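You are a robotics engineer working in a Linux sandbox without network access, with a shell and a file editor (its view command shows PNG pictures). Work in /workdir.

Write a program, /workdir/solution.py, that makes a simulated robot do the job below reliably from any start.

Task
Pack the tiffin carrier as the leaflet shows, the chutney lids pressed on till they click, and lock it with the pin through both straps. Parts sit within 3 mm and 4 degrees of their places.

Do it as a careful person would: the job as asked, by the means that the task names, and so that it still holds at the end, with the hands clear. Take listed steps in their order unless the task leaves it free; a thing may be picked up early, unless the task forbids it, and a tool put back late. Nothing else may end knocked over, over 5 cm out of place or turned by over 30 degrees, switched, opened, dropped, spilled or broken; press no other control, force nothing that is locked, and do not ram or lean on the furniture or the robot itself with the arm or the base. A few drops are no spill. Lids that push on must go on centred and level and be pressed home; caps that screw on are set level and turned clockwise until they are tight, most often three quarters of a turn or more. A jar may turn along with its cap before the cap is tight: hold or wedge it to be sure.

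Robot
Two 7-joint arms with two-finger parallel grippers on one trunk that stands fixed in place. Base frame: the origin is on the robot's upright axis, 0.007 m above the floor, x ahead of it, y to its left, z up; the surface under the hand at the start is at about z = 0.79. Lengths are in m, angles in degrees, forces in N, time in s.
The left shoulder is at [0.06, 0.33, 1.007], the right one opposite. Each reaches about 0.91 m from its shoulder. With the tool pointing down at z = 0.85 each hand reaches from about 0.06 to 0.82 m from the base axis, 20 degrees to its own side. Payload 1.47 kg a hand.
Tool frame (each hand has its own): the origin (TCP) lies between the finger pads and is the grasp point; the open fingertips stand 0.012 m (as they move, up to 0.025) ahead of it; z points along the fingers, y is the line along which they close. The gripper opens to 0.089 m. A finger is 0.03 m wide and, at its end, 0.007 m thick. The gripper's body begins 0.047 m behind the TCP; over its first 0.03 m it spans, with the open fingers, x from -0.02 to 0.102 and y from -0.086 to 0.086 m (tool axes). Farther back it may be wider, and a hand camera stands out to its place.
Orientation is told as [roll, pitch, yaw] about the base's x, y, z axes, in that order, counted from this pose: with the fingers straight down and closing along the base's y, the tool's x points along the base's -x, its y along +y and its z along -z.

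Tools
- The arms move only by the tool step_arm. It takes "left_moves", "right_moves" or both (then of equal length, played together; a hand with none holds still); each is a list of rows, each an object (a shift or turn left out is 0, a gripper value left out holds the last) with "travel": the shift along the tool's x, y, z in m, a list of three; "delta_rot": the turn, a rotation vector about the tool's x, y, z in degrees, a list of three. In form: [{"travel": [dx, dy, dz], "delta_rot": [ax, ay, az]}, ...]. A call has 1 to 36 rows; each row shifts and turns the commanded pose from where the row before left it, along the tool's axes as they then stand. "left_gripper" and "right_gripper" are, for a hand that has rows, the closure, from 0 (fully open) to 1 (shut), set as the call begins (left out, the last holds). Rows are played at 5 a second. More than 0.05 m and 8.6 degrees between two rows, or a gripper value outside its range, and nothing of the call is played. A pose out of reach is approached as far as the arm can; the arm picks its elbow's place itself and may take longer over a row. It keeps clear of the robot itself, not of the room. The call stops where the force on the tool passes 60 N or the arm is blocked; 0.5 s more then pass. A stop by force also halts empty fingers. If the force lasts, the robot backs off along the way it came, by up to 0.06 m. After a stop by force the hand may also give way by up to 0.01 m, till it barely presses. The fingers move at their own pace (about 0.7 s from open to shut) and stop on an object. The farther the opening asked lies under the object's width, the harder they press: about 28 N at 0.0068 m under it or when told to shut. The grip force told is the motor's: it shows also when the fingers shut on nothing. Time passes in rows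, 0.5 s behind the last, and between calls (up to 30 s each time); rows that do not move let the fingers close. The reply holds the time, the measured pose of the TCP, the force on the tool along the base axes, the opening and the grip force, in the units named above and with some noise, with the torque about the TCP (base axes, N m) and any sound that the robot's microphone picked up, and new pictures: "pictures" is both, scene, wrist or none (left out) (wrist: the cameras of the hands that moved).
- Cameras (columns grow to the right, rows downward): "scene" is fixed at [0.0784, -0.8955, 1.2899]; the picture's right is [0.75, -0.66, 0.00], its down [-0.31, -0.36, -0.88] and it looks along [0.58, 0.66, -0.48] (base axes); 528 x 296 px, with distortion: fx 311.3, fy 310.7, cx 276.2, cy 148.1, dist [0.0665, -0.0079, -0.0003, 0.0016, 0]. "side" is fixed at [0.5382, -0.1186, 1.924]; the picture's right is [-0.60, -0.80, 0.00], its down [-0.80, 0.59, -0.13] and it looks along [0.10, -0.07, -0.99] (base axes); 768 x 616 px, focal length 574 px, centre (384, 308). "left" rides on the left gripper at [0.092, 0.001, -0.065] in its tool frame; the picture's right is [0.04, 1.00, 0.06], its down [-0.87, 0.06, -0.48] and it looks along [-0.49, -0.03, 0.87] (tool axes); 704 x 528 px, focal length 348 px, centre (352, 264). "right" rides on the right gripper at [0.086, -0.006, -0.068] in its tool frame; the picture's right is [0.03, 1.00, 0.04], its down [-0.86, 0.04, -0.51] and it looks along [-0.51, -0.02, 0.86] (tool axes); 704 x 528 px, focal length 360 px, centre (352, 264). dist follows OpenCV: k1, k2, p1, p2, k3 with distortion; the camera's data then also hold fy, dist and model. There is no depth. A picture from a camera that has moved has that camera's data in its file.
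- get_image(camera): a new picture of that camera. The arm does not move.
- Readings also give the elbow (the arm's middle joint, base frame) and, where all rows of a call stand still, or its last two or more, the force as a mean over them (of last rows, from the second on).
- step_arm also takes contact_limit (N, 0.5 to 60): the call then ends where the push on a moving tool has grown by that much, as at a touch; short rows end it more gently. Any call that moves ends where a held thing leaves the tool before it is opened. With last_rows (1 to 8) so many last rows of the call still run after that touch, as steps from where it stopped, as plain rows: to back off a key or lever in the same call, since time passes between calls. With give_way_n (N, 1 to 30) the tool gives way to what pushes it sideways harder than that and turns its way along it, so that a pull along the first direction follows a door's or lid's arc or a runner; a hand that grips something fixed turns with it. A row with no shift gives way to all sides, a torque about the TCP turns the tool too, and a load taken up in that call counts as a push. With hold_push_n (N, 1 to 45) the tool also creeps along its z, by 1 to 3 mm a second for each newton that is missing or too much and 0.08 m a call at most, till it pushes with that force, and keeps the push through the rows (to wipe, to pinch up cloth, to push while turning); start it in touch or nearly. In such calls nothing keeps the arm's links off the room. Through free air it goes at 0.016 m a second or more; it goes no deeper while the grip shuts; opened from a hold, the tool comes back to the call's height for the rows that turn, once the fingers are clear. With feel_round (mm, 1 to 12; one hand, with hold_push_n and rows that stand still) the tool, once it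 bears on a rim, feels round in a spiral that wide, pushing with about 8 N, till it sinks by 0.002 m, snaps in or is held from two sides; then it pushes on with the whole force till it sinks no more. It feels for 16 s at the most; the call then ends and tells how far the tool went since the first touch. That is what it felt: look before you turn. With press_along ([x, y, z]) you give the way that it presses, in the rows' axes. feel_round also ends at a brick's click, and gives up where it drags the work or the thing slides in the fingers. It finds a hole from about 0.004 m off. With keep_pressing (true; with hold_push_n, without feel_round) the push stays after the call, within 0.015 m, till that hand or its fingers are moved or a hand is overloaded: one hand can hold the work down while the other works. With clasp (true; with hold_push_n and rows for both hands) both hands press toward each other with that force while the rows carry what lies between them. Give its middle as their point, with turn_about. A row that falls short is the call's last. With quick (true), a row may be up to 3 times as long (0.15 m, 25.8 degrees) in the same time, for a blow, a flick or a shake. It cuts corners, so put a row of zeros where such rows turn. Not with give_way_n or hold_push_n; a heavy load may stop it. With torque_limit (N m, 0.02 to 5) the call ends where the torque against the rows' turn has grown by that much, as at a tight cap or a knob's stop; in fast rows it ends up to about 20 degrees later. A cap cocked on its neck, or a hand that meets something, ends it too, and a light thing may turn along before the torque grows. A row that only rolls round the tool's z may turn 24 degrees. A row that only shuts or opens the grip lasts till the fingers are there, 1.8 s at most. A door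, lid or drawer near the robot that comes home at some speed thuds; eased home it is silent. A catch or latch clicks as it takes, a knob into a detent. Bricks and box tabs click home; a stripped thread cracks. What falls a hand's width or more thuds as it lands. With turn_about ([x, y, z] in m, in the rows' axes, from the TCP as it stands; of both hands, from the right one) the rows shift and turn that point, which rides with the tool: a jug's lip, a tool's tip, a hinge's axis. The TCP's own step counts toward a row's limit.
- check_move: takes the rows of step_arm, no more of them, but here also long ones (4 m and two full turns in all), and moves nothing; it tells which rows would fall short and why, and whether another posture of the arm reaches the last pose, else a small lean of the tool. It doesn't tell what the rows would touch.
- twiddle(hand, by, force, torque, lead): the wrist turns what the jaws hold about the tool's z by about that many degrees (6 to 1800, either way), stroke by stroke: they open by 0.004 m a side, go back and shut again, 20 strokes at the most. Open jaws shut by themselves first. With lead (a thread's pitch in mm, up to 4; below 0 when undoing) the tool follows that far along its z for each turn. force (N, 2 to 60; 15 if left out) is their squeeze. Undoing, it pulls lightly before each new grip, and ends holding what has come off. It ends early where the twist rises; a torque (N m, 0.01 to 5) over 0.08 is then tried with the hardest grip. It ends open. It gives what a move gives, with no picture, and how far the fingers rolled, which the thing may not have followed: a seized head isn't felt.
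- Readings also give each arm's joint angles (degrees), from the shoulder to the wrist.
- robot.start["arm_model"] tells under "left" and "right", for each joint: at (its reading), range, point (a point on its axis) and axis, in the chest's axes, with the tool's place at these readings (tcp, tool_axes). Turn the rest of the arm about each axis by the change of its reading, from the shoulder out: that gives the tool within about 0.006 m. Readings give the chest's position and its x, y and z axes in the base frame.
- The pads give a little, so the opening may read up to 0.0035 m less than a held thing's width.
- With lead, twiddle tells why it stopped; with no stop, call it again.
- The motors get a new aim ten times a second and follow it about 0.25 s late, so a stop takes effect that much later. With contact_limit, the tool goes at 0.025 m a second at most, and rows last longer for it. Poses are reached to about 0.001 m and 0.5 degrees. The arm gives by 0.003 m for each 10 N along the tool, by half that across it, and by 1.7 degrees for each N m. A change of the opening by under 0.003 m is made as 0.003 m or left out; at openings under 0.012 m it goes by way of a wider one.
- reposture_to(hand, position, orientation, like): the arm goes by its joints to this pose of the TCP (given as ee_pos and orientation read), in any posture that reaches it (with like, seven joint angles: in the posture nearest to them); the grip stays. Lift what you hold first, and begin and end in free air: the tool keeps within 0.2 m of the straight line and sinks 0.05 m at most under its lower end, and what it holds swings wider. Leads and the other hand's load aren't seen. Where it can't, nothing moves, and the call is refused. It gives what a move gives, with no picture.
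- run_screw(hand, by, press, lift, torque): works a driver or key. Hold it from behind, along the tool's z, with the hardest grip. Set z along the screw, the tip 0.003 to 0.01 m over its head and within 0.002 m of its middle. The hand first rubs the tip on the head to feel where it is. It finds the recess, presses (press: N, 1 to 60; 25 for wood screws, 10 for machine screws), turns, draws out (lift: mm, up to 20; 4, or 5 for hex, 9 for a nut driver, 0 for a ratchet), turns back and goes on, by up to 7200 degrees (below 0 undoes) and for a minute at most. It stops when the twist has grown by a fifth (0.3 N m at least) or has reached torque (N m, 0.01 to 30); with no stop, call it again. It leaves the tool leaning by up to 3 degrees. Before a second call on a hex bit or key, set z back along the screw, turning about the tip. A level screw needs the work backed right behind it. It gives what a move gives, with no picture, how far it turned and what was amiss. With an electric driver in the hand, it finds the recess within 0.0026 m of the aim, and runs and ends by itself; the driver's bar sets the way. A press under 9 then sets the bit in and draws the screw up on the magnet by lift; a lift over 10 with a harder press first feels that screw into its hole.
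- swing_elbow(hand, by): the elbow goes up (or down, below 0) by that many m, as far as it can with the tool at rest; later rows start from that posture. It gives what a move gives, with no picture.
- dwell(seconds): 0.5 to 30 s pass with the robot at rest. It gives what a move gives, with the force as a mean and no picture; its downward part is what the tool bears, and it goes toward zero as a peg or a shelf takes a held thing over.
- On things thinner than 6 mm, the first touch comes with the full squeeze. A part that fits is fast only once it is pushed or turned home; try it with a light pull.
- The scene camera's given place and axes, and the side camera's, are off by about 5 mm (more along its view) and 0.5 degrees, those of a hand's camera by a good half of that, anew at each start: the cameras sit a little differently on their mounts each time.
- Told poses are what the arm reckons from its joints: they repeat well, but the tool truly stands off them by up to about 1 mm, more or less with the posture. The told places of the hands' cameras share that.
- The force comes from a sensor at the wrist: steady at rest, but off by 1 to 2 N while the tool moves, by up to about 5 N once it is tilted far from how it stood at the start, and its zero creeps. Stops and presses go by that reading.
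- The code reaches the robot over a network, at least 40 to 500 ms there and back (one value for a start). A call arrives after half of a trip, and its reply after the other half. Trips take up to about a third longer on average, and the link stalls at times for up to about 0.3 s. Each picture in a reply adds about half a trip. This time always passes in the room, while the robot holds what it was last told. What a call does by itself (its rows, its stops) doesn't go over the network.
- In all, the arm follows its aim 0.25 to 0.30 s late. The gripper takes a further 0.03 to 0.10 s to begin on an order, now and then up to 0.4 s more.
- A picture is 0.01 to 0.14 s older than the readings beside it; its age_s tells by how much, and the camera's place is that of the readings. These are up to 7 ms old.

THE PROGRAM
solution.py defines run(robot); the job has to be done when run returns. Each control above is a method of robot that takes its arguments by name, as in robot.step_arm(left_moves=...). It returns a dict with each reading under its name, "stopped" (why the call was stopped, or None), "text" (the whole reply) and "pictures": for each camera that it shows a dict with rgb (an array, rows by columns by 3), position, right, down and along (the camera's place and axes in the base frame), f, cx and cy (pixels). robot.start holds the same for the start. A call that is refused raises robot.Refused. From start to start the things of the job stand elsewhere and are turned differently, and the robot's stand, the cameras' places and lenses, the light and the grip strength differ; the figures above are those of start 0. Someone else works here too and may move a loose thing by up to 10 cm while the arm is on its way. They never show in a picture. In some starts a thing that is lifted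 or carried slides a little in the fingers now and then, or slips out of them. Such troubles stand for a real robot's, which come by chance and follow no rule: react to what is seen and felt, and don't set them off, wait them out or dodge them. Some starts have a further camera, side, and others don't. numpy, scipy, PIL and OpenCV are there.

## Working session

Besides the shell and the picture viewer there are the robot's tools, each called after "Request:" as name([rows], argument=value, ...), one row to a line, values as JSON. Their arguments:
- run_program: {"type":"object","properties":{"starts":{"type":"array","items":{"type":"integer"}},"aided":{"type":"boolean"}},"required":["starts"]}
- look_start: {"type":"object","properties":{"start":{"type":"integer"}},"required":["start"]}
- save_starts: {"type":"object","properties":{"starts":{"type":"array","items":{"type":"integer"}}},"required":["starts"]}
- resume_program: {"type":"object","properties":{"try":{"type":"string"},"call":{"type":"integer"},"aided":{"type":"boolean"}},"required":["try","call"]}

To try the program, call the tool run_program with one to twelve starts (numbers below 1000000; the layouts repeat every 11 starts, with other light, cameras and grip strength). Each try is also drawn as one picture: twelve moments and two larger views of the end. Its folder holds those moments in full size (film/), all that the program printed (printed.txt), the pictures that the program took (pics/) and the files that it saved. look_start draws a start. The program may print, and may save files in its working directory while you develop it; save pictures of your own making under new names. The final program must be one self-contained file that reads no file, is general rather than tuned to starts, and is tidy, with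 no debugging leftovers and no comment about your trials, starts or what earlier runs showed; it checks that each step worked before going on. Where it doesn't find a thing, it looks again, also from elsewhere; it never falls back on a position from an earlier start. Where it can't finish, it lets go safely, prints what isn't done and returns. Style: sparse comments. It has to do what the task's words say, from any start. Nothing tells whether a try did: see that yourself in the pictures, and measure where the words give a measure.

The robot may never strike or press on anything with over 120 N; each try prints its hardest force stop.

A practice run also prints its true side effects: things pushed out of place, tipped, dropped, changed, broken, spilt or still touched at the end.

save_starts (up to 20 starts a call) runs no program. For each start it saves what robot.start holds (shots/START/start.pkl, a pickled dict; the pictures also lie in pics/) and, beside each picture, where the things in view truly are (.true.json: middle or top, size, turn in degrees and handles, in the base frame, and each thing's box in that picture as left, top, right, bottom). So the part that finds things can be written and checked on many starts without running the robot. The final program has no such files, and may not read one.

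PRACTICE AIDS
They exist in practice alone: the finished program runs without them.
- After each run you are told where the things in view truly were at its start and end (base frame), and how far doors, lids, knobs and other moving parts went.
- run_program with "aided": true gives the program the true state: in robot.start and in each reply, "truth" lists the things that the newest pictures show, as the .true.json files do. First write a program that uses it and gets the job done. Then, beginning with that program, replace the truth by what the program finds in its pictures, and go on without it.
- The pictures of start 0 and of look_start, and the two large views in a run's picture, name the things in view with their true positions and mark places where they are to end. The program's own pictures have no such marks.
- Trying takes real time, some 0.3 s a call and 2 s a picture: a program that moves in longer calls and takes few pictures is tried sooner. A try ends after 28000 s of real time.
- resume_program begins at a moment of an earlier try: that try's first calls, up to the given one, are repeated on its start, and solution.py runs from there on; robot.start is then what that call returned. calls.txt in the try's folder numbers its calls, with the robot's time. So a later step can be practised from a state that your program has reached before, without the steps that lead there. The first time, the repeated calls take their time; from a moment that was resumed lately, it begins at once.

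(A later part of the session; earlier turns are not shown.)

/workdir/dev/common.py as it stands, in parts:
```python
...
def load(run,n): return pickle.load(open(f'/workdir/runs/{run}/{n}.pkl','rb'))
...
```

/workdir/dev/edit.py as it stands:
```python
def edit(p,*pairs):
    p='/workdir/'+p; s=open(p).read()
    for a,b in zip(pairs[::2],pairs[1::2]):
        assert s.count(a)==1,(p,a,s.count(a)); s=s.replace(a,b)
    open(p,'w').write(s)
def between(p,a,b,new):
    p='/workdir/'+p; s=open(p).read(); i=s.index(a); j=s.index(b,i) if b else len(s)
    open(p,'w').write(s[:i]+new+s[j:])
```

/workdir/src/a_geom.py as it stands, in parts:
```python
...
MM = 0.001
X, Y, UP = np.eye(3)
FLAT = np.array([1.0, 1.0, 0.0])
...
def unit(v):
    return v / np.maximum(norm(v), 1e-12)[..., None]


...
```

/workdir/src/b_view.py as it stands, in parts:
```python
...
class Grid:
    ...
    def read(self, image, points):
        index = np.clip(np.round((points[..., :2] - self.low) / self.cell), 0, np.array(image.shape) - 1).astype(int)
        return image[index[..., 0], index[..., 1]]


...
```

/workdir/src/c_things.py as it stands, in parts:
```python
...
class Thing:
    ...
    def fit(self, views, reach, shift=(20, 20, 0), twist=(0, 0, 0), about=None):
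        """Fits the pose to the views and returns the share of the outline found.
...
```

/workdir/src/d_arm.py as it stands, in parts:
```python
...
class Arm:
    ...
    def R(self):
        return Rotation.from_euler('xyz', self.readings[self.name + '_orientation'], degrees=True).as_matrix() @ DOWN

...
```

```bash
cd /workdir && cat dev/build.sh dev/dbg.py dev/dbg2.py dev/edit.py dev/s.sh dev/g.sh dev/l.sh dev/m.py dev/f.py; ls runs | tail -20
```

```text
#!/bin/sh
cd /workdir; cat src/[a-h]_*.py dev/dbg.py dev/dbg2.py > solution.py; for l in "$@"; do echo "$l" >> solution.py; done; python -m pyflakes solution.py 2>/dev/null | head; python -m py_compile solution.py


import pickle as _pk, time as _time
_log = open('log.txt', 'w'); _n = [0, 0]
np.set_printoptions(precision=4, suppress=True, linewidth=200)
def LOG(*a): print(*a, file=_log, flush=True)
_look, _play, _note = Arm.look, Arm.play, Arm.note
def _dlook(self):
    v = _look(self); d = dict(self.readings['pictures'][self.name])
    v.truth = self.readings.get('truth'); v.name = 'v%03d' % _n[0]; _n[0] += 1
    d.update(truth=v.truth, hand=self.name, p=self.p, R=self.R, w=self.width, err=self.lens.error.copy(), lens=dict(vars(self.lens)))
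    d['rgb'] = cv2.imencode('.png', d['rgb'])[1]
    _pk.dump(d, open(v.name + '.pkl', 'wb')); LOG('  [%d] look' % _n[1], v.name, self.name)
    return v
def _dnote(self, reply):
    _n[1] += 1; _note(self, reply)
    odd = {k: v for k, v in reply.items() if not k.startswith(('left_', 'right_', 'chest', 'stopped')) and 'joints allow' not in k and k not in ('text', 't', 'truth', 'pictures', 'heard')}
    if odd: LOG('  ODD', odd, reply[self.name + '_joint angles'])
def _dplay(self, poses, width=None, rest=0, *a, **o):
    h0 = self.heard; r = 'RAISED'
    try:
        r = _play(self, poses, width, rest, *a, **o); return r
    finally:
        e = 'err %s %.1f' % (((self.p - poses[-1][0]) * 1e3).round(1), norm(turn_of(self.R @ poses[-1][1].T))) if poses else ''
        if 'pictures' not in o or r: LOG('  [%d] t%.0f %s n%d' % (_n[1], self.readings['t'], self.name[0], len(poses)), self.p, e, 'F', self.force.round(1), 'M', self.moment, 'w %.1f/%.1f' % (self.width * 1e3, self.squeeze), 'q7 %.0f' % self.readings[self.name + '_joint angles'][6], o.get('contact_limit', ''), 'TOUCH' if 'changed by as much' in (r or '') else (r or '')[:90], self.heard[len(h0):])
        if poses and not r and norm(self.p - poses[-1][0]) > .012 and not o.get('pressing'): LOG('  SHORT', self.readings['text'][:300].replace('\n', ' | '), self.readings[self.name + '_joint angles'])
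Arm.look, Arm.play, Arm.note = _dlook, _dplay, _dnote


_N = dict(tin='tiffin tin', lid='tiffin lid', frame='tiffin frame', cap='chutney pot lid', idli='idli', pin='locking pin', red='tomato chutney pot', green='mint chutney pot', dish='steel idli dish')
_H = dict(tin=22.25, lid=23, frame=55.25, cap=5.35, idli=9.85, pot=12, dish=9.6)
def _vs(t, v):
    if not getattr(v, 'truth', None) or t.kind == 'ring': return ''
    c = t.world([-72.5, 0, 0] if t.kind == 'pin' else [0, 0, _H[t.kind]])
    T = [u for u in v.truth if u['name'] == _N.get(t.kind) or (t.kind == 'pot' and u['name'].endswith('pot'))]
    if not T: return 'no truth'
    u = min(T, key=lambda u: norm(np.array(u['centre']) - c))
    return 'TRUTH d %s tilt %.1f/%s' % (((c - u['centre']) * 1e3).round(1), norm(swing(UP, t.R[:, 2])), u['tilt'])
_fit = Thing.fit; _mute = []
def _dfit(self, views, *a, **k):
    p, R = self.p, self.R; r = _fit(self, views, *a, **k)
    if _mute: _mute.append(round(r, 2)); return r
    if len(views) < 3 and not _mute: LOG('    fit', self.kind, self.cue, '%.2f' % r, 'moved', ((self.p - p) * 1e3).round(1), turn_of(self.R @ R.T).round(1), _vs(self, views[-1]), views[-1].name)
    _pk.dump(([v.name for v in views], dict(vars(self)), p, R, a, k), _fits); _fits.flush()
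    return r
Thing.fit = _dfit; _fits = open('fits.pkl', 'wb')
def _show(x):
    if isinstance(x, Thing): return x.kind
    if isinstance(x, Arm): return x.name
    if isinstance(x, Grasp): return 'tilt%.0f' % norm(facing_and_tilt(x.R)[1])
    if isinstance(x, (tuple, list)): return '(' + ' '.join(map(_show, x[:3])) + ')'
    if isinstance(x, np.ndarray): return str(x.round(4)) if x.ndim == 1 else ''
    if isinstance(x, float): return '%.4f' % x
    return str(x) if isinstance(x, (str, int, np.bool_, Exception)) else ''
def _trace(cls, name):
    f = getattr(cls, name)
    def g(self, *a, **k):
        LOG('>', name, '[%d]' % _n[1], *map(_show, a))
        try: r = f(self, *a, **k)
        except Snag as e:
            LOG('< SNAG', name, e); raise
        if _show(r): LOG('<', name, _show(r))
        return r
    setattr(cls, name, g)
for _c in (Hands, Packer):
    for _k, _f in list(vars(_c).items()):
        if callable(_f) and not isinstance(_f, staticmethod) and _k not in ('__init__', 'other', 'travel', 'withdraw', 'packed', 'loose', 'top', 'carrier_points', 'place_at', 'refit', 'view_of', 'check_load', 'locate_carrier', 'steps', 'spare', 'resight', 'missing', 'pin_place', 'pin_out', 'look_down', 'unpack', 'leave', 'sweep', 'set_down', 'shift_carrier', 'nearest_arm', 'take_for', 'move'): _trace(_c, _k)
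def _static(cls, name):
    f = getattr(cls, name)
    def g(*a, **k):
        r = f(*a, **k); LOG('<', name, _show(r)); return r
    setattr(cls, name, staticmethod(g))
_static(Hands, 'lower')
_ld = Packer.look_down
def _dld(self, *a):
    _mute.append(0)
    try: v = _ld(self, *a)
    finally: sh = _mute[1:]; _mute.clear()
    T = [u for u in v.truth or [] if u['name'] == 'tiffin frame']
    LOG('    down', v.name, sh[:-13], 'play', ((self.top().p - self.frame.p) * 1e3)[:2].round(1), 'top', _vs(self.top(), v)[6:], 'frame %.2f' % self.frame.contrast([v])[0], _vs(self.frame, v)[6:-11], 'yaw %.1f' % self.frame.yaw, T[0]['yaw'] if T else '', 'eye', self.frame.local(v.eye).round())
    return v
Packer.look_down = _dld
_cl = Hands.check_load
def _dcl(arm):
    t = arm.load; p, R = t.p, t.R; _mute.append(0)
    try: v = _cl(arm)
    finally: sh = _mute[1:]; _mute.clear()
    LOG('    load', t.kind, sh, 'moved(tool)', ((t.p - p) @ arm.R * 1e3).round(1), (turn_of(t.R @ R.T) @ arm.R).round(1), _vs(t, v), v.name)
    _pk.dump(([v.name], dict(vars(t)), p, R, (0,) * 4, {}), _fits); _fits.flush()
    return v
Hands.check_load = staticmethod(_dcl)
def SAVE(job, done):
    _pk.dump((dict(vars(job.scene), things=[vars(t) for t in job.scene.things], grid=None), [vars(a.lens) for a in job.arms], (done, {k: job.scene.things.index(t) if t in job.scene.things else vars(t) for k, t in job.slots.items()})), open('state%d.pkl' % _n[1], 'wb')); LOG('STATE', _n[1], done)
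_steps = Packer.steps
RESUME = None
def _dsteps(self):
    skip = 0
    if RESUME:
        d, lenses, (skip, slots) = _pk.load(open(RESUME, 'rb')); th = d.pop('things'); d.pop('grid'); vars(self.scene).update(d)
        for t in th:
            T = Thing(t['kind'], t['p'], t['scale']); vars(T).update(t); self.scene.things.append(T)
        for k, t in slots.items():
            self.slots[k] = self.scene.things[t] if isinstance(t, int) else Thing(t['kind'], t['p'], t['scale'], cue=t['cue'])
        for a, l in zip(self.arms, lenses): vars(a.lens).update(l); a.aim = a.p, a.R; a.look()
        self.calibrated = True; self.frame = (self.packed('frame') or [None])[0]
        for name in ('free_hands', 'look_round'):
            setattr(self, name, lambda *a, name=name: delattr(self, name))
    def wrapped(k, name, f):
        def g():
            if k >= STOP_AT: return
            SAVE(self, k); LOG('=====', name); f()
        return g
    return [(name, wrapped(k, name, f)) for k, (name, f) in enumerate(_steps(self))][skip:]
Packer.steps = _dsteps; STOP_AT = 99; MOST_SNAGS = 4
_run = run
def run(robot):
    import traceback
    try: _run(robot)
    except Exception: LOG(traceback.format_exc()); print(traceback.format_exc()[-300:])
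def edit(p,*pairs):
    p='/workdir/'+p; s=open(p).read()
    for a,b in zip(pairs[::2],pairs[1::2]):
        assert s.count(a)==1,(p,a,s.count(a)); s=s.replace(a,b)
    open(p,'w').write(s)
def between(p,a,b,new):
    p='/workdir/'+p; s=open(p).read(); i=s.index(a); j=s.index(b,i) if b else len(s)
    open(p,'w').write(s[:i]+new+s[j:])
#!/bin/sh
# s.sh RUN k n : the n log lines before the k-th snag
awk -v k=$2 -v n=${3:-10} '/SNAG/ { if (!prev) { c++; if (c==k) { for (i=NR-n;i<NR;i++) print L[i]; print; exit } } prev=1; next } { prev=0; L[NR]=$0 }' /workdir/runs/$1/log.txt | grep -v "] look v" | sed 's/  */ /g; s/\[ /[/g; s/ \]/]/g; s/TRUTH //' | cut -c1-${4:-160}
#!/bin/sh
# g.sh RUN 'from regex' 'to regex' [width]
awk -v a="$2" -v b="$3" '$0~a{on=1} on{print} on&&$0~b&&$0!~a{on=0}' /workdir/runs/$1/log.txt | grep -v "] look v\|fit frame\|^STATE" | sed 's/  */ /g; s/\[ /[/g; s/ \]/]/g; s/TRUTH //; s/ q7 [-0-9]*//; s/ t[0-9]* / /' | cut -c1-${4:-150}
#!/bin/sh
# l.sh RUN from to : log lines between call numbers
awk -v a=$2 -v b=$3 '{ if (match($0,/\[[0-9]+\]/)) n=substr($0,RSTART+1,RLENGTH-2)+0; if (n>=a && n<=b) print }' /workdir/runs/$1/log.txt | sed 's/  */ /g; s/\[ /[/g; s/ \]/]/g; s/stopped in row [0-9]* ([a-z]* hand)://; s/in row [0-9]* ([a-z]* hand)://' | cut -c1-${4:-175}
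exec(open('/workdir/dev/common.py').read())
run=sys.argv[1]; ims=[]
for n in sys.argv[2:]:
    im=cv2.imdecode(load(run,'v%03d'%int(n))['rgb'],1)[...,::-1].copy(); cv2.putText(im,n,(5,25),0,.9,(0,255,255),2); ims.append(im)
n=len(ims); montage(ims,*((1,1) if n==1 else (2,1) if n==2 else (2,.85) if n<=4 else (3,.66) if n<=6 else (4,.5)))
# usage: f.py run view[:kind] ...   overlays of the logged fits (magenta result, yellow prior)
exec(open('/workdir/dev/common.py').read())
def fits_of(run):
    F=[]
    with open(f'/workdir/runs/{run}/fits.pkl','rb') as f:
        try:
            while 1:
                names,d,p,R,a,k=pickle.load(f); t=Thing(d['kind'],d['p'],d['scale']); vars(t).update(d); F.append((names,t,p,R,a,k))
        except EOFError: pass
    return F
if __name__=='__main__':
  ims=[]; run=None
  for arg in sys.argv[1:]:
    if 'start' in arg: run=arg; F=fits_of(run); continue
    n,*kind=arg.split(':'); v=vload(run,int(n)); fs=[f for f in F if len(f[0])<3 and 'v%03d'%int(n) in f[0] and (not kind or f[1].kind in kind)]
    if kind: im=zoomed(v,[f[1] for f in fs],size=528); im=np.hstack([im,im[:,:176]*0])
    else:
        im=bgr(v)
        for _,t,p,R,_,_ in fs:
            o=copy.copy(t); o.p,o.R=p,R; draw(im,v,o); draw(im,v,t,(255,0,255))
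    cv2.putText(im,n,(5,25),0,.9,(0,255,255),2); ims.append(im)
  n=len(ims)
  if all(':' in a or 'start' in a for a in sys.argv[1:]): montage([i[:,:528] for i in ims],min(n,4) if n!=6 else 3,.66 if n>2 else 1)
  else: montage(ims,*((1,1) if n==1 else (2,1) if n==2 else (2,.85) if n<=4 else (3,.66) if n<=6 else (4,.5)))
008_start13
008_start14
008_start15
008_start16
008_start17
008_start18
008_start19
008_start20
008_start21
009_start4
010_start0
010_start4
010_start6
011_start4
012_start0
012_start4
012_start6
013_start0
013_start2
013_start4
```

```bash
cd /workdir && cat > /tmp/e.py <<'EOF'
exec(open('/workdir/dev/edit.py').read())
between('src/g_hands.py','# How a load may shift','SURVEY =','''# How a load may shift (mm) and turn (degrees): along the pads, across them and upward. Pots mirror too much to be measured there.
PLAY = {'tin': ((2, 0.15, 2), (1, 0.5, 0.1)), 'frame': ((4, 1, 8), (3, 6, 2)), 'lid': ((2, 0.7, 8), (5, 5, 0.5)),
        'pin': ((1, 1, 4), (0, 1, 2)), 'cap': ((0.3, 0.15, 2), (0, 0.2, 0)), 'idli': ((0.3, 0.15, 2), (0, 0.2, 0))}
''')
between('src/g_hands.py','        found = [(0.4, load)]','        best = max(found','''        across = unit(arm.R[:, 1] * FLAT)
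        about = arm.p + arm.R[:, 2] * 0.018, np.transpose([np.cross(across, UP), across, UP])
        found = [(0.4, load)]
        for k in range(4 * (load.kind in PLAY)):
            twin = copy.copy(load)
            twin.p, twin.cue = load.p - UP * 3 * k * MM, 'any'
            found.append((twin.fit([view], 3, *PLAY[load.kind], about) - 0.03 * min(k, 2), twin))
''')
EOF
python /tmp/e.py && dev/build.sh "MOST_SNAGS = 7" && sed -n '/def check_load/,/return view/p' src/g_hands.py
```

```text
    def check_load(arm):
        """Looks at how the load sits in the fingers; returns the view, with the load masked."""
        view, load = arm.look(), arm.load
        across = unit(arm.R[:, 1] * FLAT)
        about = arm.p + arm.R[:, 2] * 0.018, np.transpose([np.cross(across, UP), across, UP])
        found = [(0.4, load)]
        for k in range(4 * (load.kind in PLAY)):
            twin = copy.copy(load)
            twin.p, twin.cue = load.p - UP * 3 * k * MM, 'any'
            found.append((twin.fit([view], 3, *PLAY[load.kind], about) - 0.03 * min(k, 2), twin))
        best = max(found, key=lambda f: f[0])[1]
        load.p, load.R = best.p, best.R
        arm.take(load)
        view.hide(load)
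        return view
```

Request:
run_program(starts=[2,4,0], aided=true)

```text
start 2: the program ran to its end; ended at 882 s after 393 calls; force stops 0; side effects: none; picture: runs/014_start2/film.png
truly, at the start (base frame, m): tiffin frame middle [0.733, 0.103, 0.753], turned -94.0 degrees; tiffin tin middle [0.679, 0.257, 0.719], turned -177.0 degrees; tiffin tin middle [0.591, 0.018, 0.719], turned -178.0 degrees; idli middle [0.59, 0.466, 0.71], turned 164.0 degrees; idli middle [0.522, 0.495, 0.71], turned 107.0 degrees; idli middle [0.542, 0.437, 0.71], turned 75.0 degrees; mint chutney pot middle [0.721, -0.067, 0.709], turned -162.0 degrees; tomato chutney pot middle [0.704, -0.192, 0.709], turned -152.0 degrees; tiffin lid middle [0.55, 0.173, 0.72], turned -38.0 degrees; locking pin middle [0.811, -0.101, 0.702], turned -96.0 degrees; chutney pot lid middle [0.637, -0.116, 0.702], turned 174.0 degrees; chutney pot lid middle [0.634, -0.214, 0.702], turned -148.0 degrees; steel urad dal canister middle [0.682, -0.451, 0.765], turned -56.0 degrees; steel idli dish middle [0.564, 0.47, 0.706], turned 177.0 degrees; washing-up liquid middle [0.451, 0.629, 0.803], turned -46.0 degrees
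truly, at the end (base frame, m): tiffin frame middle [0.601, 0.118, 0.752], turned -89.0 degrees; tiffin tin middle [0.6, 0.118, 0.724], turned 93.0 degrees; tiffin tin middle [0.6, 0.117, 0.764], turned -168.0 degrees; idli middle [0.586, 0.142, 0.715], turned -66.0 degrees; idli middle [0.587, 0.093, 0.715], turned -163.0 degrees; idli middle [0.628, 0.118, 0.715], turned -170.0 degrees; mint chutney pot middle [0.573, 0.117, 0.758], turned 0.0 degrees; tomato chutney pot middle [0.627, 0.117, 0.758], turned -172.0 degrees; tiffin lid middle [0.601, 0.117, 0.807], turned -89.0 degrees; locking pin middle [0.611, -0.044, 0.702], turned -78.0 degrees; chutney pot lid middle [0.627, 0.117, 0.768], turned 14.0 degrees; chutney pot lid middle [0.573, 0.117, 0.768], turned -147.0 degrees; steel urad dal canister middle [0.682, -0.451, 0.765], turned -56.0 degrees
Snag: the tin is not where it was
Snag: the left arm does not reach
Snag: the left arm does not reach
Snag: the left arm does not reach
Snag: the left arm does not reach
Snag: the left arm does not reach
Snag: the left arm does not reach
The hands could not be taken clear: the left arm does not reach
Not done: the pin

start 4: the program ran to its end; ended at 848 s after 346 calls; force stops 0; side effects: tiffin tin on the floor; picture: runs/014_start4/film.png
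truly, at the start (base frame, m): tiffin frame middle [0.753, -0.176, 0.769], turned -128.0 degrees; tiffin tin middle [0.592, -0.011, 0.733], turned 169.0 degrees; tiffin tin middle [0.575, -0.238, 0.733], turned -175.0 degrees; idli middle [0.773, 0.207, 0.723], turned 17.0 degrees; idli middle [0.684, 0.241, 0.723], turned 97.0 degrees; idli middle [0.705, 0.183, 0.723], turned -104.0 degrees; mint chutney pot middle [0.61, -0.404, 0.722], turned 178.0 degrees; tomato chutney pot middle [0.627, -0.473, 0.722], turned 167.0 degrees; tiffin lid middle [0.76, 0.014, 0.734], turned -72.0 degrees; locking pin middle [0.725, -0.43, 0.714], turned -58.0 degrees; chutney pot lid middle [0.477, -0.396, 0.714], turned 169.0 degrees; chutney pot lid middle [0.527, -0.483, 0.714], turned 166.0 degrees; cream cleaner middle [0.485, -0.674, 0.813], turned 62.0 degrees
truly, at the end (base frame, m): 
Snag: the tin slipped out of the fingers
Snag: the left arm does not reach
Snag: the left arm does not reach
Snag: the left arm does not reach
Snag: the left arm does not reach
Snag: the left arm does not reach
Snag: the left arm does not reach
The hands could not be taken clear: the left arm does not reach
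Not done: the idlis, the upper tin, the red pot, the green pot, the lid of the red pot, the lid of the green pot, the check of the pots, the lid, the pin

start 0: the program ran to its end; ended at 894 s after 377 calls; force stops 0; side effects: none; picture: runs/014_start0/film.png
truly, at the start (base frame, m): tiffin frame middle [0.745, -0.217, 0.861], turned -119.0 degrees; tiffin tin middle [0.858, -0.017, 0.819], turned 169.0 degrees; tiffin tin middle [0.539, -0.267, 0.819], turned 173.0 degrees; idli middle [0.719, 0.178, 0.807], turned -27.0 degrees; idli middle [0.656, 0.229, 0.807], turned 150.0 degrees; idli middle [0.652, 0.135, 0.807], turned -97.0 degrees; mint chutney pot middle [0.585, -0.477, 0.805], turned 160.0 degrees; tomato chutney pot middle [0.541, -0.573, 0.805], turned -157.0 degrees; tiffin lid middle [0.568, -0.071, 0.82], turned -87.0 degrees; locking pin middle [0.699, -0.501, 0.797], turned -118.0 degrees; chutney pot lid middle [0.469, -0.426, 0.797], turned 149.0 degrees; chutney pot lid middle [0.433, -0.568, 0.797], turned 149.0 degrees; steel idli dish middle [0.69, 0.183, 0.802], turned 175.0 degrees
truly, at the end (base frame, m): tiffin frame middle [0.59, -0.001, 0.861], turned -90.0 degrees; tiffin tin middle [0.59, -0.001, 0.825], turned 165.0 degrees; tiffin tin middle [0.59, -0.001, 0.877], turned -57.0 degrees; idli middle [0.572, 0.031, 0.813], turned 112.0 degrees; idli middle [0.626, 0.0, 0.813], turned 25.0 degrees; idli middle [0.572, -0.032, 0.813], turned -94.0 degrees; mint chutney pot middle [0.555, -0.001, 0.868], turned 164.0 degrees; tomato chutney pot middle [0.623, -0.002, 0.868], turned -142.0 degrees; tiffin lid middle [0.589, 0.0, 0.931], turned -90.0 degrees; locking pin middle [0.699, -0.501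, 0.797], turned -118.0 degrees; chutney pot lid middle [0.623, -0.002, 0.881], turned 149.0 degrees; chutney pot lid middle [0.555, -0.001, 0.881], turned -108.0 degrees
Snag: the cap is not where it was
Snag: the left arm does not reach
Snag: the left arm does not reach
Snag: the left arm does not reach
Snag: the left arm does not reach
Snag: the left arm does not reach
Snag: the left arm does not reach
Not done: the lid, the pin
```

```bash
cd /workdir && dev/s.sh 014_start2 2 14 220; echo; dev/s.sh 014_start2 3 6 400; echo ----; dev/s.sh 014_start4 1 14 200; dev/s.sh 014_start4 2 8 400; echo ---; dev/s.sh 014_start0 2 10 400
```

```text
 [367] t848 l n14 [0.4605 -0.0654 0.8394] err [1. 0.5 -0.7] 0.2 F [1.6 0.2 -0.1] M [-0.07 0.16 0.07] w 29.2/0.1 q7 104 
 fit pin any 0.74 moved [0.6 -0.2 -2.6] [-0.5 0. -0.1] d [0.9 -0.1 -3.8] tilt 0.8/0 v100
 [369] t850 r n1 [0.5989 -0.2415 0.8198] err [-0.4 0.3 0.3] 0.2 F [1. 0.2 -0.3] M [-0.05 0.14 0.02] w 13.9/27.8 q7 -83 
 [371] t860 r n39 [0.5986 -0.0855 0.8177] err [0.2 0.7 -1.9] 0.2 F [1.2 0.1 -0.2] M [-0.02 0.18 0.03] w 13.9/27.7 q7 -64 2.5 
 [372] t861 r n0 [0.5986 -0.0859 0.8176] F [1.3 0.1 0.2] M [0. 0.21 0.03] w 26.0/0.0 q7 -64 
 [373] t862 r n3 [0.5992 -0.0855 0.8618] err [0.6 0.4 -0.8] 0.0 F [1. -0.1 0.1] M [0.01 0.15 0.03] w 26.0/0.0 q7 -64 
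> in_place [373] pin 2.3500
 ODD {'left hand out of reach, approached as far as the arm can': 'row 2 (row 2: the arm would meet the other arm; short by 0.011 m and 0.0 degrees)'} [108.9, 28.4, -57.1, 114.8, -30.5, 42.9, 100.0]
 [374] t864 l n24 [0.4605 -0.0655 0.9141] err [60.5 -525.5 -305.9] 25.5 F [1.1 0.5 0.8] M [-0.09 0.2 0.05] w 29.2/0.0 q7 100 
 SHORT t: 863.5 | left_ee_pos: [0.4605, -0.0657, 0.9137] | left_orientation: [0.1, 44.8, -158.8] | left_wrist_force: [1.1, 0.5, 0.8] | left_moment: [-0.09, 0.2, 0.05] | left_gripper_width: 0.0292 | left_grasp_force: 0.0 
 ODD {'left hand out of reach, approached as far as the arm can': 'row 1 (row 1: the arm would meet the other arm; short by 0.044 m and 0.0 degrees)'} [108.8, 28.6, -57.1, 114.7, -30.4, 42.9, 100.1]
 [375] t864 l n22 [0.4605 -0.0654 0.9136] err [60.5 -525.4 -306.4] 25.7 F [1.3 0.4 0.6] M [-0.07 0.2 0.07] w 29.2/0.0 q7 100 
 SHORT t: 864.5 | left_ee_pos: [0.4605, -0.0656, 0.9132] | left_orientation: [-0.1, 44.9, -158.7] | left_wrist_force: [1.3, 0.4, 0.6] | left_moment: [-0.07, 0.2, 0.07] | left_gripper_width: 0.0292 | left_grasp_force: 0.0
< SNAG in_place the left arm does not reach

 ODD {'left hand out of reach, approached as far as the arm can': 'row 1 (row 1: the arm would meet the other arm; short by 0.044 m and 0.0 degrees)'} [108.8, 28.6, -57.1, 114.7, -30.4, 42.9, 100.1]
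 [377] t866 l n22 [0.4604 -0.0653 0.9136] err [60.4 -525.3 -306.4] 25.7 F [1.3 0.4 0.6] M [-0.07 0.21 0.07] w 29.2/0.1 q7 100 
 SHORT t: 866.4 | left_ee_pos: [0.4604, -0.0655, 0.9132] | left_orientation: [-0.1, 44.9, -158.7] | left_wrist_force: [1.3, 0.4, 0.6] | left_moment: [-0.07, 0.21, 0.07] | left_gripper_width: 0.0292 | left_grasp_force: 0.1 | left_joint angles: [108.8, 28.6, -57.1, 114.7, -30.4, 42.9, 100.1] | left_elbow: [0.048, 0.159, 1.2 [108.8, 28.6, -57.1, 114.7, -30.4, 42.9, 100.1]
 ODD {'left hand out of reach, approached as far as the arm can': 'row 1 (row 1: the arm would meet the other arm; short by 0.044 m and 0.0 degrees)'} [108.8, 28.6, -57.1, 114.7, -30.4, 42.9, 100.1]
 [378] t867 l n22 [0.4604 -0.0653 0.9136] err [60.4 -525.3 -306.4] 25.7 F [1.2 0.3 0.7] M [-0.07 0.2 0.08] w 29.2/0.1 q7 100 
 SHORT t: 867.4 | left_ee_pos: [0.4604, -0.0655, 0.9132] | left_orientation: [-0.1, 44.9, -158.7] | left_wrist_force: [1.2, 0.3, 0.7] | left_moment: [-0.07, 0.2, 0.08] | left_gripper_width: 0.0292 | left_grasp_force: 0.1 | left_joint angles: [108.8, 28.6, -57.1, 114.7, -30.4, 42.9, 100.1] | left_elbow: [0.048, 0.159, 1.25 [108.8, 28.6, -57.1, 114.7, -30.4, 42.9, 100.1]
< SNAG free_hands the left arm does not reach
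----
 [38] t114 l n17 [0.593 -0.0477 0.9334] err [-0.5 0.1 0.3] 0.2 F [0.2 -0. 0.] M [-0.01 0.01 0.] w 88.7/0.1 q7 130 
> bring_frame [39]
> set_aside [39] tin [0.59 0. 0.7089]
> pick [39] tin (left tilt0 ([0.5927 -0.0118 0.7089] ))
 [40] t126 l n20 [0.5926 -0.0737 0.8703] err [-0.1 0.4 0.] 0.2 F [0.2 0. -0.] M [-0.04 0.02 0.] w 22.8/0.0 q7 30 
 fit tin solid 0.80 moved [-0.9 1. 0.] [0. 0. 0.] d [0.8 -0.3 0.3] tilt 0.0/0 v016
 [42] t129 l n6 [0.5932 -0.0731 0.8051] err [0.4 0.5 -0.2] 0.1 F [0.4 -0.2 -0.2] M [0. 0.01 0.] w 22.8/0.1 q7 30 
 fit tin solid 0.73 moved [-0.4 0.2 0.] [0. 0. 0.] d [0.4 -0.2 0.3] tilt 0.0/0 v017
 [44] t132 l n2 [0.593 -0.0734 0.7602] err [0.2 0.2 -0.1] 0.2 F [0. 0.1 0.2] M [-0.02 0. -0.01] w 22.8/0.0 q7 29 3 
 [45] t133 l n0 [0.5929 -0.0734 0.7603] F [0. -0.1 0.4] M [-0.05 0.05 0.] w 4.8/26.8 q7 29 
 [46] t134 l n1 [0.5926 -0.0739 0.7725] err [-0.3 -0.4 0.2] 0.1 F [0. 0. 0.5] M [0.01 -0.01 0.01] w 6.8/0.0 q7 29 RAISED 
< SNAG pick the tin slipped out of the fingers
 fit tin solid 0.46 moved [-1. -0.5 0.] [0. 0. 0.] v037
 fit tin any 0.90 moved [1.1 0.8 0.] [0. 0. 0.] v037
 ODD {'left hand out of reach, approached as far as the arm can': 'row 2 (row 2: joint 1 at its end (1 is at the shoulder); short by 0.005 m and 0.0 degrees)'} [175.1, -73.4, -93.5, 60.9, -68.0, 98.6, 56.8]
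 [114] t286 l n8 [0.6076 -0.0029 0.8891] err [-5.2 -2.4 82.7] 0.3 F [0.2 -0.2 -0.3] M [0. 0.03 0.01] w 46.9/5.1 q7 57 
 SHORT t: 286.3 | left_ee_pos: [0.6076, -0.0037, 0.8893] | left_orientation: [0.2, -6.8, 179.8] | left_wrist_force: [0.2, -0.2, -0.3] | left_moment: [0.0, 0.03, 0.01] | left_gripper_width: 0.0469 | left_grasp_force: 5.1 | left_joint angles: [175.1, -73.4, -93.5, 60.9, -68.0, 98.6, 56.8] | left_elbow: [0.3449, 0.302, 1.088 [175.1, -73.4, -93.5, 60.9, -68.0, 98.6, 56.8]
 ODD {'left hand out of reach, approached as far as the arm can': 'row 1 (row 1: joint 1 at its end (1 is at the shoulder); short by 0.003 m and 0.0 degrees)'} [175.3, -73.4, -93.8, 60.3, -67.9, 98.7, 56.8]
 [115] t287 l n7 [0.61 -0.0011 0.8886] err [-2.8 -0.6 82.2] 0.5 F [0.4 0. -0.4] M [-0.01 0.05 0.01] w 46.9/4.8 q7 57 
 SHORT t: 287.2 | left_ee_pos: [0.61, -0.0019, 0.8888] | left_orientation: [0.1, -6.8, -179.6] | left_wrist_force: [0.4, 0.0, -0.4] | left_moment: [-0.01, 0.05, 0.01] | left_gripper_width: 0.0469 | left_grasp_force: 4.8 | left_joint angles: [175.3, -73.4, -93.8, 60.3, -67.9, 98.7, 56.8] | left_elbow: [0.3451, 0.301, 1.087 [175.3, -73.4, -93.8, 60.3, -67.9, 98.7, 56.8]
< SNAG fetch the left arm does not reach
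---
 [354] t863 l n1 [0.5875 -0.0007 0.9648] err [-0.2 -0.2 0.3] 0.3 F [-0.5 0. 0.8] M [-0.12 0.04 -0.03] w 17.3/28.0 q7 57 
 [355] t865 l n0 [0.5878 -0.0004 0.9646] F [-0.4 0.1 0.3] M [-0.03 -0.08 -0.03] w 33.2/0.1 q7 57 
 [356] t866 l n4 [0.5874 -0.0001 1.0105] err [-0.4 0.3 0.9] 0.2 F [-0.3 0.3 0.4] M [-0.07 -0.06 -0.03] w 33.2/0.1 q7 55 
> in_place [356] lid 1.8500
 ODD {'left hand out of reach, approached as far as the arm can': 'row 2 (row 2: joint 1 at its end (1 is at the shoulder); short by 0.025 m and 0.0 degrees)'} [175.1, -58.8, -89.5, 58.3, -63.6, 105.6, 57.1]
 [357] t868 l n7 [0.5883 0.0024 1.042] err [53.6 12.2 -25.8] 14.2 F [-0.7 0.3 0.1] M [-0.04 -0.13 -0.02] w 33.2/0.1 q7 57 
 SHORT t: 867.9 | left_ee_pos: [0.5883, 0.0027, 1.0421] | left_orientation: [0.1, 0.9, 179.8] | left_wrist_force: [-0.7, 0.3, 0.1] | left_moment: [-0.04, -0.13, -0.02] | left_gripper_width: 0.0332 | left_grasp_force: 0.1 | left_joint angles: [175.1, -58.8, -89.5, 58.3, -63.6, 105.6, 57.1] | left_elbow: [0.3141, 0.2992, 1. [175.1, -58.8, -89.5, 58.3, -63.6, 105.6, 57.1]
 ODD {'left hand out of reach, approached as far as the arm can': 'row 1 (row 1: joint 1 at its end (1 is at the shoulder); short by 0.023 m and 0.0 degrees)'} [175.6, -58.6, -89.7, 57.6, -63.6, 106.0, 56.8]
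 [358] t869 l n6 [0.5885 0.0025 1.0449] err [53.8 12.3 -22.9] 14.3 F [-0.7 0. 0.3] M [-0.03 -0.11 -0.03] w 33.2/0.1 q7 57 
 SHORT t: 869.0 | left_ee_pos: [0.5885, 0.0028, 1.045] | left_orientation: [0.0, 0.8, 179.8] | left_wrist_force: [-0.7, 0.0, 0.3] | left_moment: [-0.03, -0.11, -0.03] | left_gripper_width: 0.0332 | left_grasp_force: 0.1 | left_joint angles: [175.6, -58.6, -89.7, 57.6, -63.6, 106.0, 56.8] | left_elbow: [0.3131, 0.297, 1.16 [175.6, -58.6, -89.7, 57.6, -63.6, 106.0, 56.8]
< SNAG in_place the left arm does not reach
```

View /workdir/runs/014_start4/film.png

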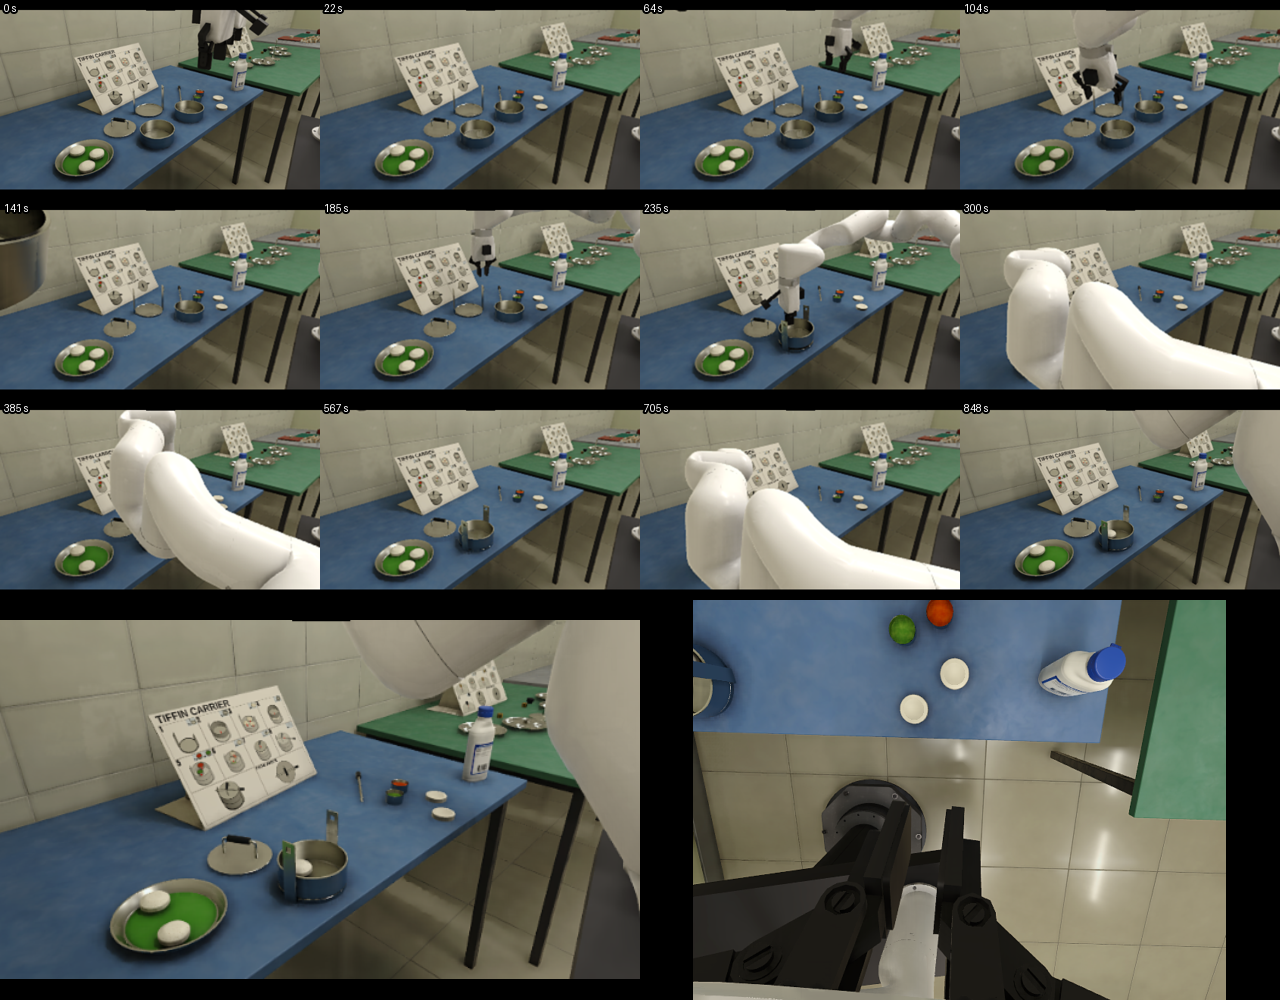

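```bash
cd /workdir && dev/l.sh 014_start4 46 113 170 | grep -v "look v" | head -90
```

```text
 [46] t134 l n1 [0.5926 -0.0739 0.7725] err [-0.3 -0.4 0.2] 0.1 F [0. 0. 0.5] M [0.01 -0.01 0.01] w 6.8/0.0 q7 29 RAISED 
< SNAG pick the tin slipped out of the fingers
< SNAG set_aside the tin slipped out of the fingers
< SNAG bring_frame the tin slipped out of the fingers
> free_hands [46]
 [47] t136 l n4 [0.5932 -0.0741 0.9088] err [0.6 -0.2 -0.1] 0.1 F [-0.2 -0.3 -0.6] M [-0.04 -0.03 0.] w 4.4/26.1 q7 31 
 [48] t141 l n22 [0.401 0.4606 1.2198] err [1. 0.6 -0.2] 0.1 F [-0.2 0.6 -0.5] M [-0.08 0.02 -0.01] w 4.4/26.3 q7 23 
 [49] t142 r n1 [0.3998 -0.4605 1.2201] err [0. -0.1 0.1] 0.0 F [0. -0.2 0.3] M [0.02 0.01 0.01] w 88.4/0.0 q7 -18 
> look_round [49] 1
 [50] t144 l n10 [0.4007 0.5599 1.2197] err [0.7 -0.1 -0.3] 0.1 F [-0.3 0.4 1.5] M [-0.01 0.12 -0.04] w 13.9/0.0 q7 3 thud, thud
 [52] t148 l n10 [0.6202 0.4197 1.1999] err [0.2 -0.3 -0.1] 0.4 F [-0.2 -0.2 0.8] M [0.01 0.02 -0.01] w 13.9/0.1 q7 8 
 [54] t152 l n10 [0.5801 0.0995 1.1997] err [0.1 -0.5 -0.3] 0.1 F [-0.1 -0.4 1.1] M [-0.01 0.02 0.] w 13.9/0.2 q7 18 
 [56] t156 l n9 [0.4098 0.1996 1.2198] err [-0.2 -0.4 -0.2] 0.2 F [-0.7 0.6 1.5] M [0.02 0.12 -0.02] w 13.9/0.1 q7 50 
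 [58] t159 l n11 [0.4002 0.4603 1.2207] err [0.2 0.3 0.7] 0.1 F [-0.4 0.6 0.7] M [-0.02 -0.01 -0.01] w 13.9/0.0 q7 35 
 [59] t162 r n10 [0.3998 -0.56 1.2201] err [-0.2 -0. 0.1] 0.3 F [0.1 -0.3 -0.] M [0.03 0. 0.03] w 14.3/0.1 q7 -54 
 [61] t166 r n10 [0.6199 -0.4197 1.1999] err [-0.1 0.3 -0.1] 0.1 F [0.2 -0.2 0.1] M [0.03 0.01 0.01] w 14.3/0.1 q7 -11 
 [63] t169 r n10 [0.5797 -0.0998 1.1997] err [-0.3 0.2 -0.3] 0.4 F [0. -0.1 0.1] M [0.02 -0.01 0.01] w 14.3/0.0 q7 12 
 [65] t173 r n9 [0.4102 -0.2003 1.2196] err [0.2 -0.3 -0.4] 0.4 F [-0.7 -0.8 -0.1] M [0.04 -0.01 0.04] w 14.3/0.2 q7 -7 
> bring_frame [66]
> pick [66] frame (right tilt0 ([0.7534 -0.1771 0.7089] ))
 [67] t184 r n23 [0.7117 -0.231 0.9029] err [0.3 0.2 0.5] 0.1 F [0.8 -0. -0.4] M [0.03 0. 0.] w 23.1/0.0 q7 59 
 fit frame solid 0.95 moved [0.7 -0.2 0.] [0. 0. -0.2] v026
 [69] t187 r n5 [0.7114 -0.2307 0.8674] err [0. -0.4 -0.] 0.3 F [0.4 -0. -0.1] M [0.02 0.02 0.02] w 23.1/0.0 q7 59 
 fit frame solid 0.93 moved [-0.1 0.1 0.] [0. 0. 0.] v027
 [71] t191 r n2 [0.712 -0.2306 0.8223] err [0.6 -0.3 -0.1] 0.3 F [0.2 -0.1 0.2] M [0.03 0.02 0.01] w 23.1/0.1 q7 60 3 
 [72] t192 r n0 [0.7118 -0.2305 0.8221] F [-0.3 -0.2 0.3] M [0. -0.02 0.07] w 2.7/25.5 q7 60 
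 [73] t193 r n1 [0.7115 -0.2314 0.8343] err [-0.1 -1. -0.] 0.3 F [-0.1 -0.4 -3.4] M [-0.14 0.13 0.01] w 2.7/25.7 q7 60 
< pick right
> put_down [73] right ([0.59 0. 0.7089] )
 [74] t196 r n15 [0.5901 -0.0691 0.8517] err [-0.3 -0.6 -0.4] 0.3 F [0.1 0. -3.7] M [-0.22 0.01 0.] w 2.7/24.9 q7 45 
 load frame [0.94, 0.96, 0.97, 0.88] moved(tool) [0. 0.4 0.9] [-0.1 -0.3 0.5] v028
 [76] t199 r n1 [0.5902 -0.0687 0.8315] err [-0.2 -0.5 -0.2] 0.3 F [0. 0.1 -3.3] M [-0.27 -0.01 0.01] w 2.7/25.8 q7 45 4 
 [77] t200 r n1 [0.591 -0.0686 0.8315] err [0.6 -0.4 -0.2] 0.3 F [0.1 -0.1 -3.3] M [-0.23 0. 0.02] w 2.7/25.5 q7 45 
 [78] t202 r n8 [0.5907 -0.0682 0.8224] err [0.3 0. 6.5] 0.1 F [0.4 0.1 -1.8] M [-0.04 0.07 -0.05] w 2.7/24.9 q7 46 4 TOUCH 
< lower -0.0005
 [79] t203 r n0 [0.5907 -0.0681 0.8226] F [0. -0.1 -0.2] M [0.03 -0.01 0.01] w 16.7/0.1 q7 46 
 [80] t204 r n4 [0.591 -0.0676 0.8677] err [0.3 0.5 0.1] 0.1 F [0.1 -0.1 0.1] M [0. 0.02 0.] w 16.7/0.0 q7 44 
STATE 80 0
===== the frame
> bring_frame [80]
STATE 80 1
===== the lower tin
> pack [80] tin [0. 0. 4.5] 118 1.6000
> fetch [80] (tin) 0.1294
> pick [80] tin (right tilt0 ([0.5746 -0.2393 0.7089] )) 0.0120
 [81] t208 r n12 [0.5734 -0.301 0.8709] err [-1.2 0.5 0.5] 0.2 F [0.2 -0.1 -0.1] M [0.02 0.01 0.01] w 22.8/0.0 q7 17 
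 fit tin solid 1.00 moved [-0.8 -0.1 0.] [0. 0. 0.] v029
 [83] t211 r n6 [0.5748 -0.3005 0.8055] err [0. 0.1 0.1] 0.2 F [0.2 -0. -0.2] M [0. 0.01 0.02] w 22.8/0.1 q7 22 
 fit tin solid 0.80 moved [0.1 0. 0.] [0. 0. 0.] v030
 [85] t214 r n2 [0.5741 -0.3004 0.7601] err [-0.7 0.2 -0.3] 0.2 F [0. -0.1 0.] M [0.02 0.03 0.] w 22.8/0.0 q7 25 3 
 [86] t215 r n0 [0.5742 -0.3005 0.7601] F [0. -0.1 0.4] M [0. 0.12 0.03] w 4.8/26.4 q7 25 
 [87] t216 r n1 [0.5742 -0.3009 0.7726] err [-0.3 -0.3 0.3] 0.2 F [0. 0. -1.3] M [-0.07 0.02 0.] w 4.8/26.4 q7 24 
< pick right
 [88] t222 r n24 [0.5169 0.0307 0.8423] err [-0.5 -0.6 1.4] 0.1 F [0. -0.2 -1.4] M [0. -0.03 0.01] w 4.8/26.7 q7 2 
 load tin [0.97, 0.97, 0.62, 0.41] moved(tool) [0.9 0.3 0.6] [-0.2 -0.4 0.1] v031
 fit frame solid 0.91 moved [-0.8 0.8 0.] [0. 0. 0.2] v031
 [90] t226 r n13 [0.6439 -0.0327 0.8949] err [0.5 -0.5 0.5] 0.2 F [0.1 0.1 -1.4] M [-0.03 -0.06 0.01] w 4.8/26.5 q7 -15 
 load tin [0.8, 0.74, 0.33, 0.31] moved(tool) [0.1 -0.5 -0.2] [0.9 0.1 0.] v032
 [92] t228 r n1 [0.643 -0.032 0.895] err [-0.2 -0.1 0.1] 0.3 F [-0.1 0. -1.1] M [-0.05 -0.07 0.01] w 4.8/26.5 q7 -15 
< fetch (right )
> seat [92] right 
 [93] t229 r n0 [0.643 -0.0317 0.8949] F [0. -0.1 -1.2] M [-0.03 -0.08 0.01] w 4.8/26.2 q7 -15 
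 [94] t235 r n4 [0.6433 -0.0318 0.7742] err [0.1 0.1 -0.1] 0.3 F [0. -0.1 -1.1] M [-0.03 -0.07 0.02] w 4.8/26.5 q7 -11 4 
 [95] t236 r n1 [0.6433 -0.0318 0.7745] err [0.1 0.1 0.2] 0.3 F [0. -0.2 -1.1] M [-0.02 -0.07 0.01] w 4.8/26.0 q7 -11 
 [96] t238 r n8 [0.6441 -0.0315 0.7658] err [0.9 0.4 7.3] 0.4 F [-0.2 -0.3 0.9] M [0.01 0.14 0.04] w 4.8/26.5 q7 -12 4 TOUCH 
< lower 0.0003
 [97] t239 r n1 [0.6432 -0.0316 0.7664] err [-0.9 -0.1 0.6] 0.4 F [0.4 -0. 0.8] M [0.17 0.1 -0.07] w 4.8/26.5 q7 -12 
 [98] t240 r n0 [0.6431 -0.0316 0.7663] F [0.1 -0. 0.4] M [0.01 0.01 0.] w 16.7/0.1 q7 -12 
 [99] t241 r n4 [0.6428 -0.031 0.8116] err [-0.3 0.6 0.3] 0.2 F [-0.1 0. -0.1] M [0.01 0. 0.] w 16.7/0.1 q7 -13 
> in_place [99] tin 1.8500
 [100] t244 r n13 [0.5451 -0.0183 0.9502] err [-0.7 0.5 -0.7] 0.4 F [-0.1 -0.2 0.3] M [0.02 0.02 0.03] w 16.7/0.0 q7 18 
 down v033 [0.88] play [0.1 -1.6] top frame 0.96 yaw -90.0 eye [-8. 14. 302.]
 [102] t248 r n7 [0.5673 0.0443 0.8936] err [-0.4 0.2 -0.2] 0.3 F [0. -0.2 -0.] M [0.04 0.03 0.01] w 16.7/0.0 q7 22 
 fit tin solid 0.75 moved [0.2 -0.1 -0.] [-0.2 -0.3 0.] v034
< in_place True
STATE 103 2
===== the idlis
> pack_idlis [103]
> pack [103] idli [0. 28. 8.1]
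> fetch [103] (idli idli idli) 0.0603
> pick [103] idli (left tilt7 ([0.7048 0.1822 0.713] )) 0.0120
 [104] t265 r n21 [0.399 -0.4594 1.2212] err [-1. 0.6 1.2] 0.3 F [-0. -0.6 0.1] M [0.06 0.01 0.02] w 16.7/0.0 q7 -14 
 [105] t272 l n28 [0.7028 0.1895 0.8203] err [-0.1 0.4 0.3] 0.1 F [0.5 0. -0.2] M [-0.01 -0.01 0.] w 55.8/0.2 q7 -36 
 fit idli on leaf 1.00 moved [-0.2 0.5 0.] [0. 0. 0.] v035
 [107] t274 l n6 [0.7022 0.1882 0.772] err [-0.1 0.6 0.4] 0.1 F [0.1 0.1 -0.1] M [-0.04 -0.02 0.] w 55.1/0.0 q7 -34 
 fit idli on leaf 0.85 moved [0.4 -0.7 0.] [0. 0. 0.] v036
 [109] t277 l n1 [0.7029 0.1879 0.7404] err [0.6 0.3 0.4] 0.1 F [0.2 0.3 -0.1] M [-0.06 0.02 0.01] w 55.1/0.1 q7 -34 3 
 [110] t278 l n0 [0.7027 0.188 0.7402] F [-0. 0.2 0.1] M [-0.05 -0.03 0.] w 46.9/5.0 q7 -34 
 [111] t279 l n1 [0.7025 0.1881 0.7524] err [0. 0.3 0.3] 0.1 F [0.1 0.1 -0.3] M [-0.01 0.01 0.01] w 46.9/4.9 q7 -34 
< pick left
```

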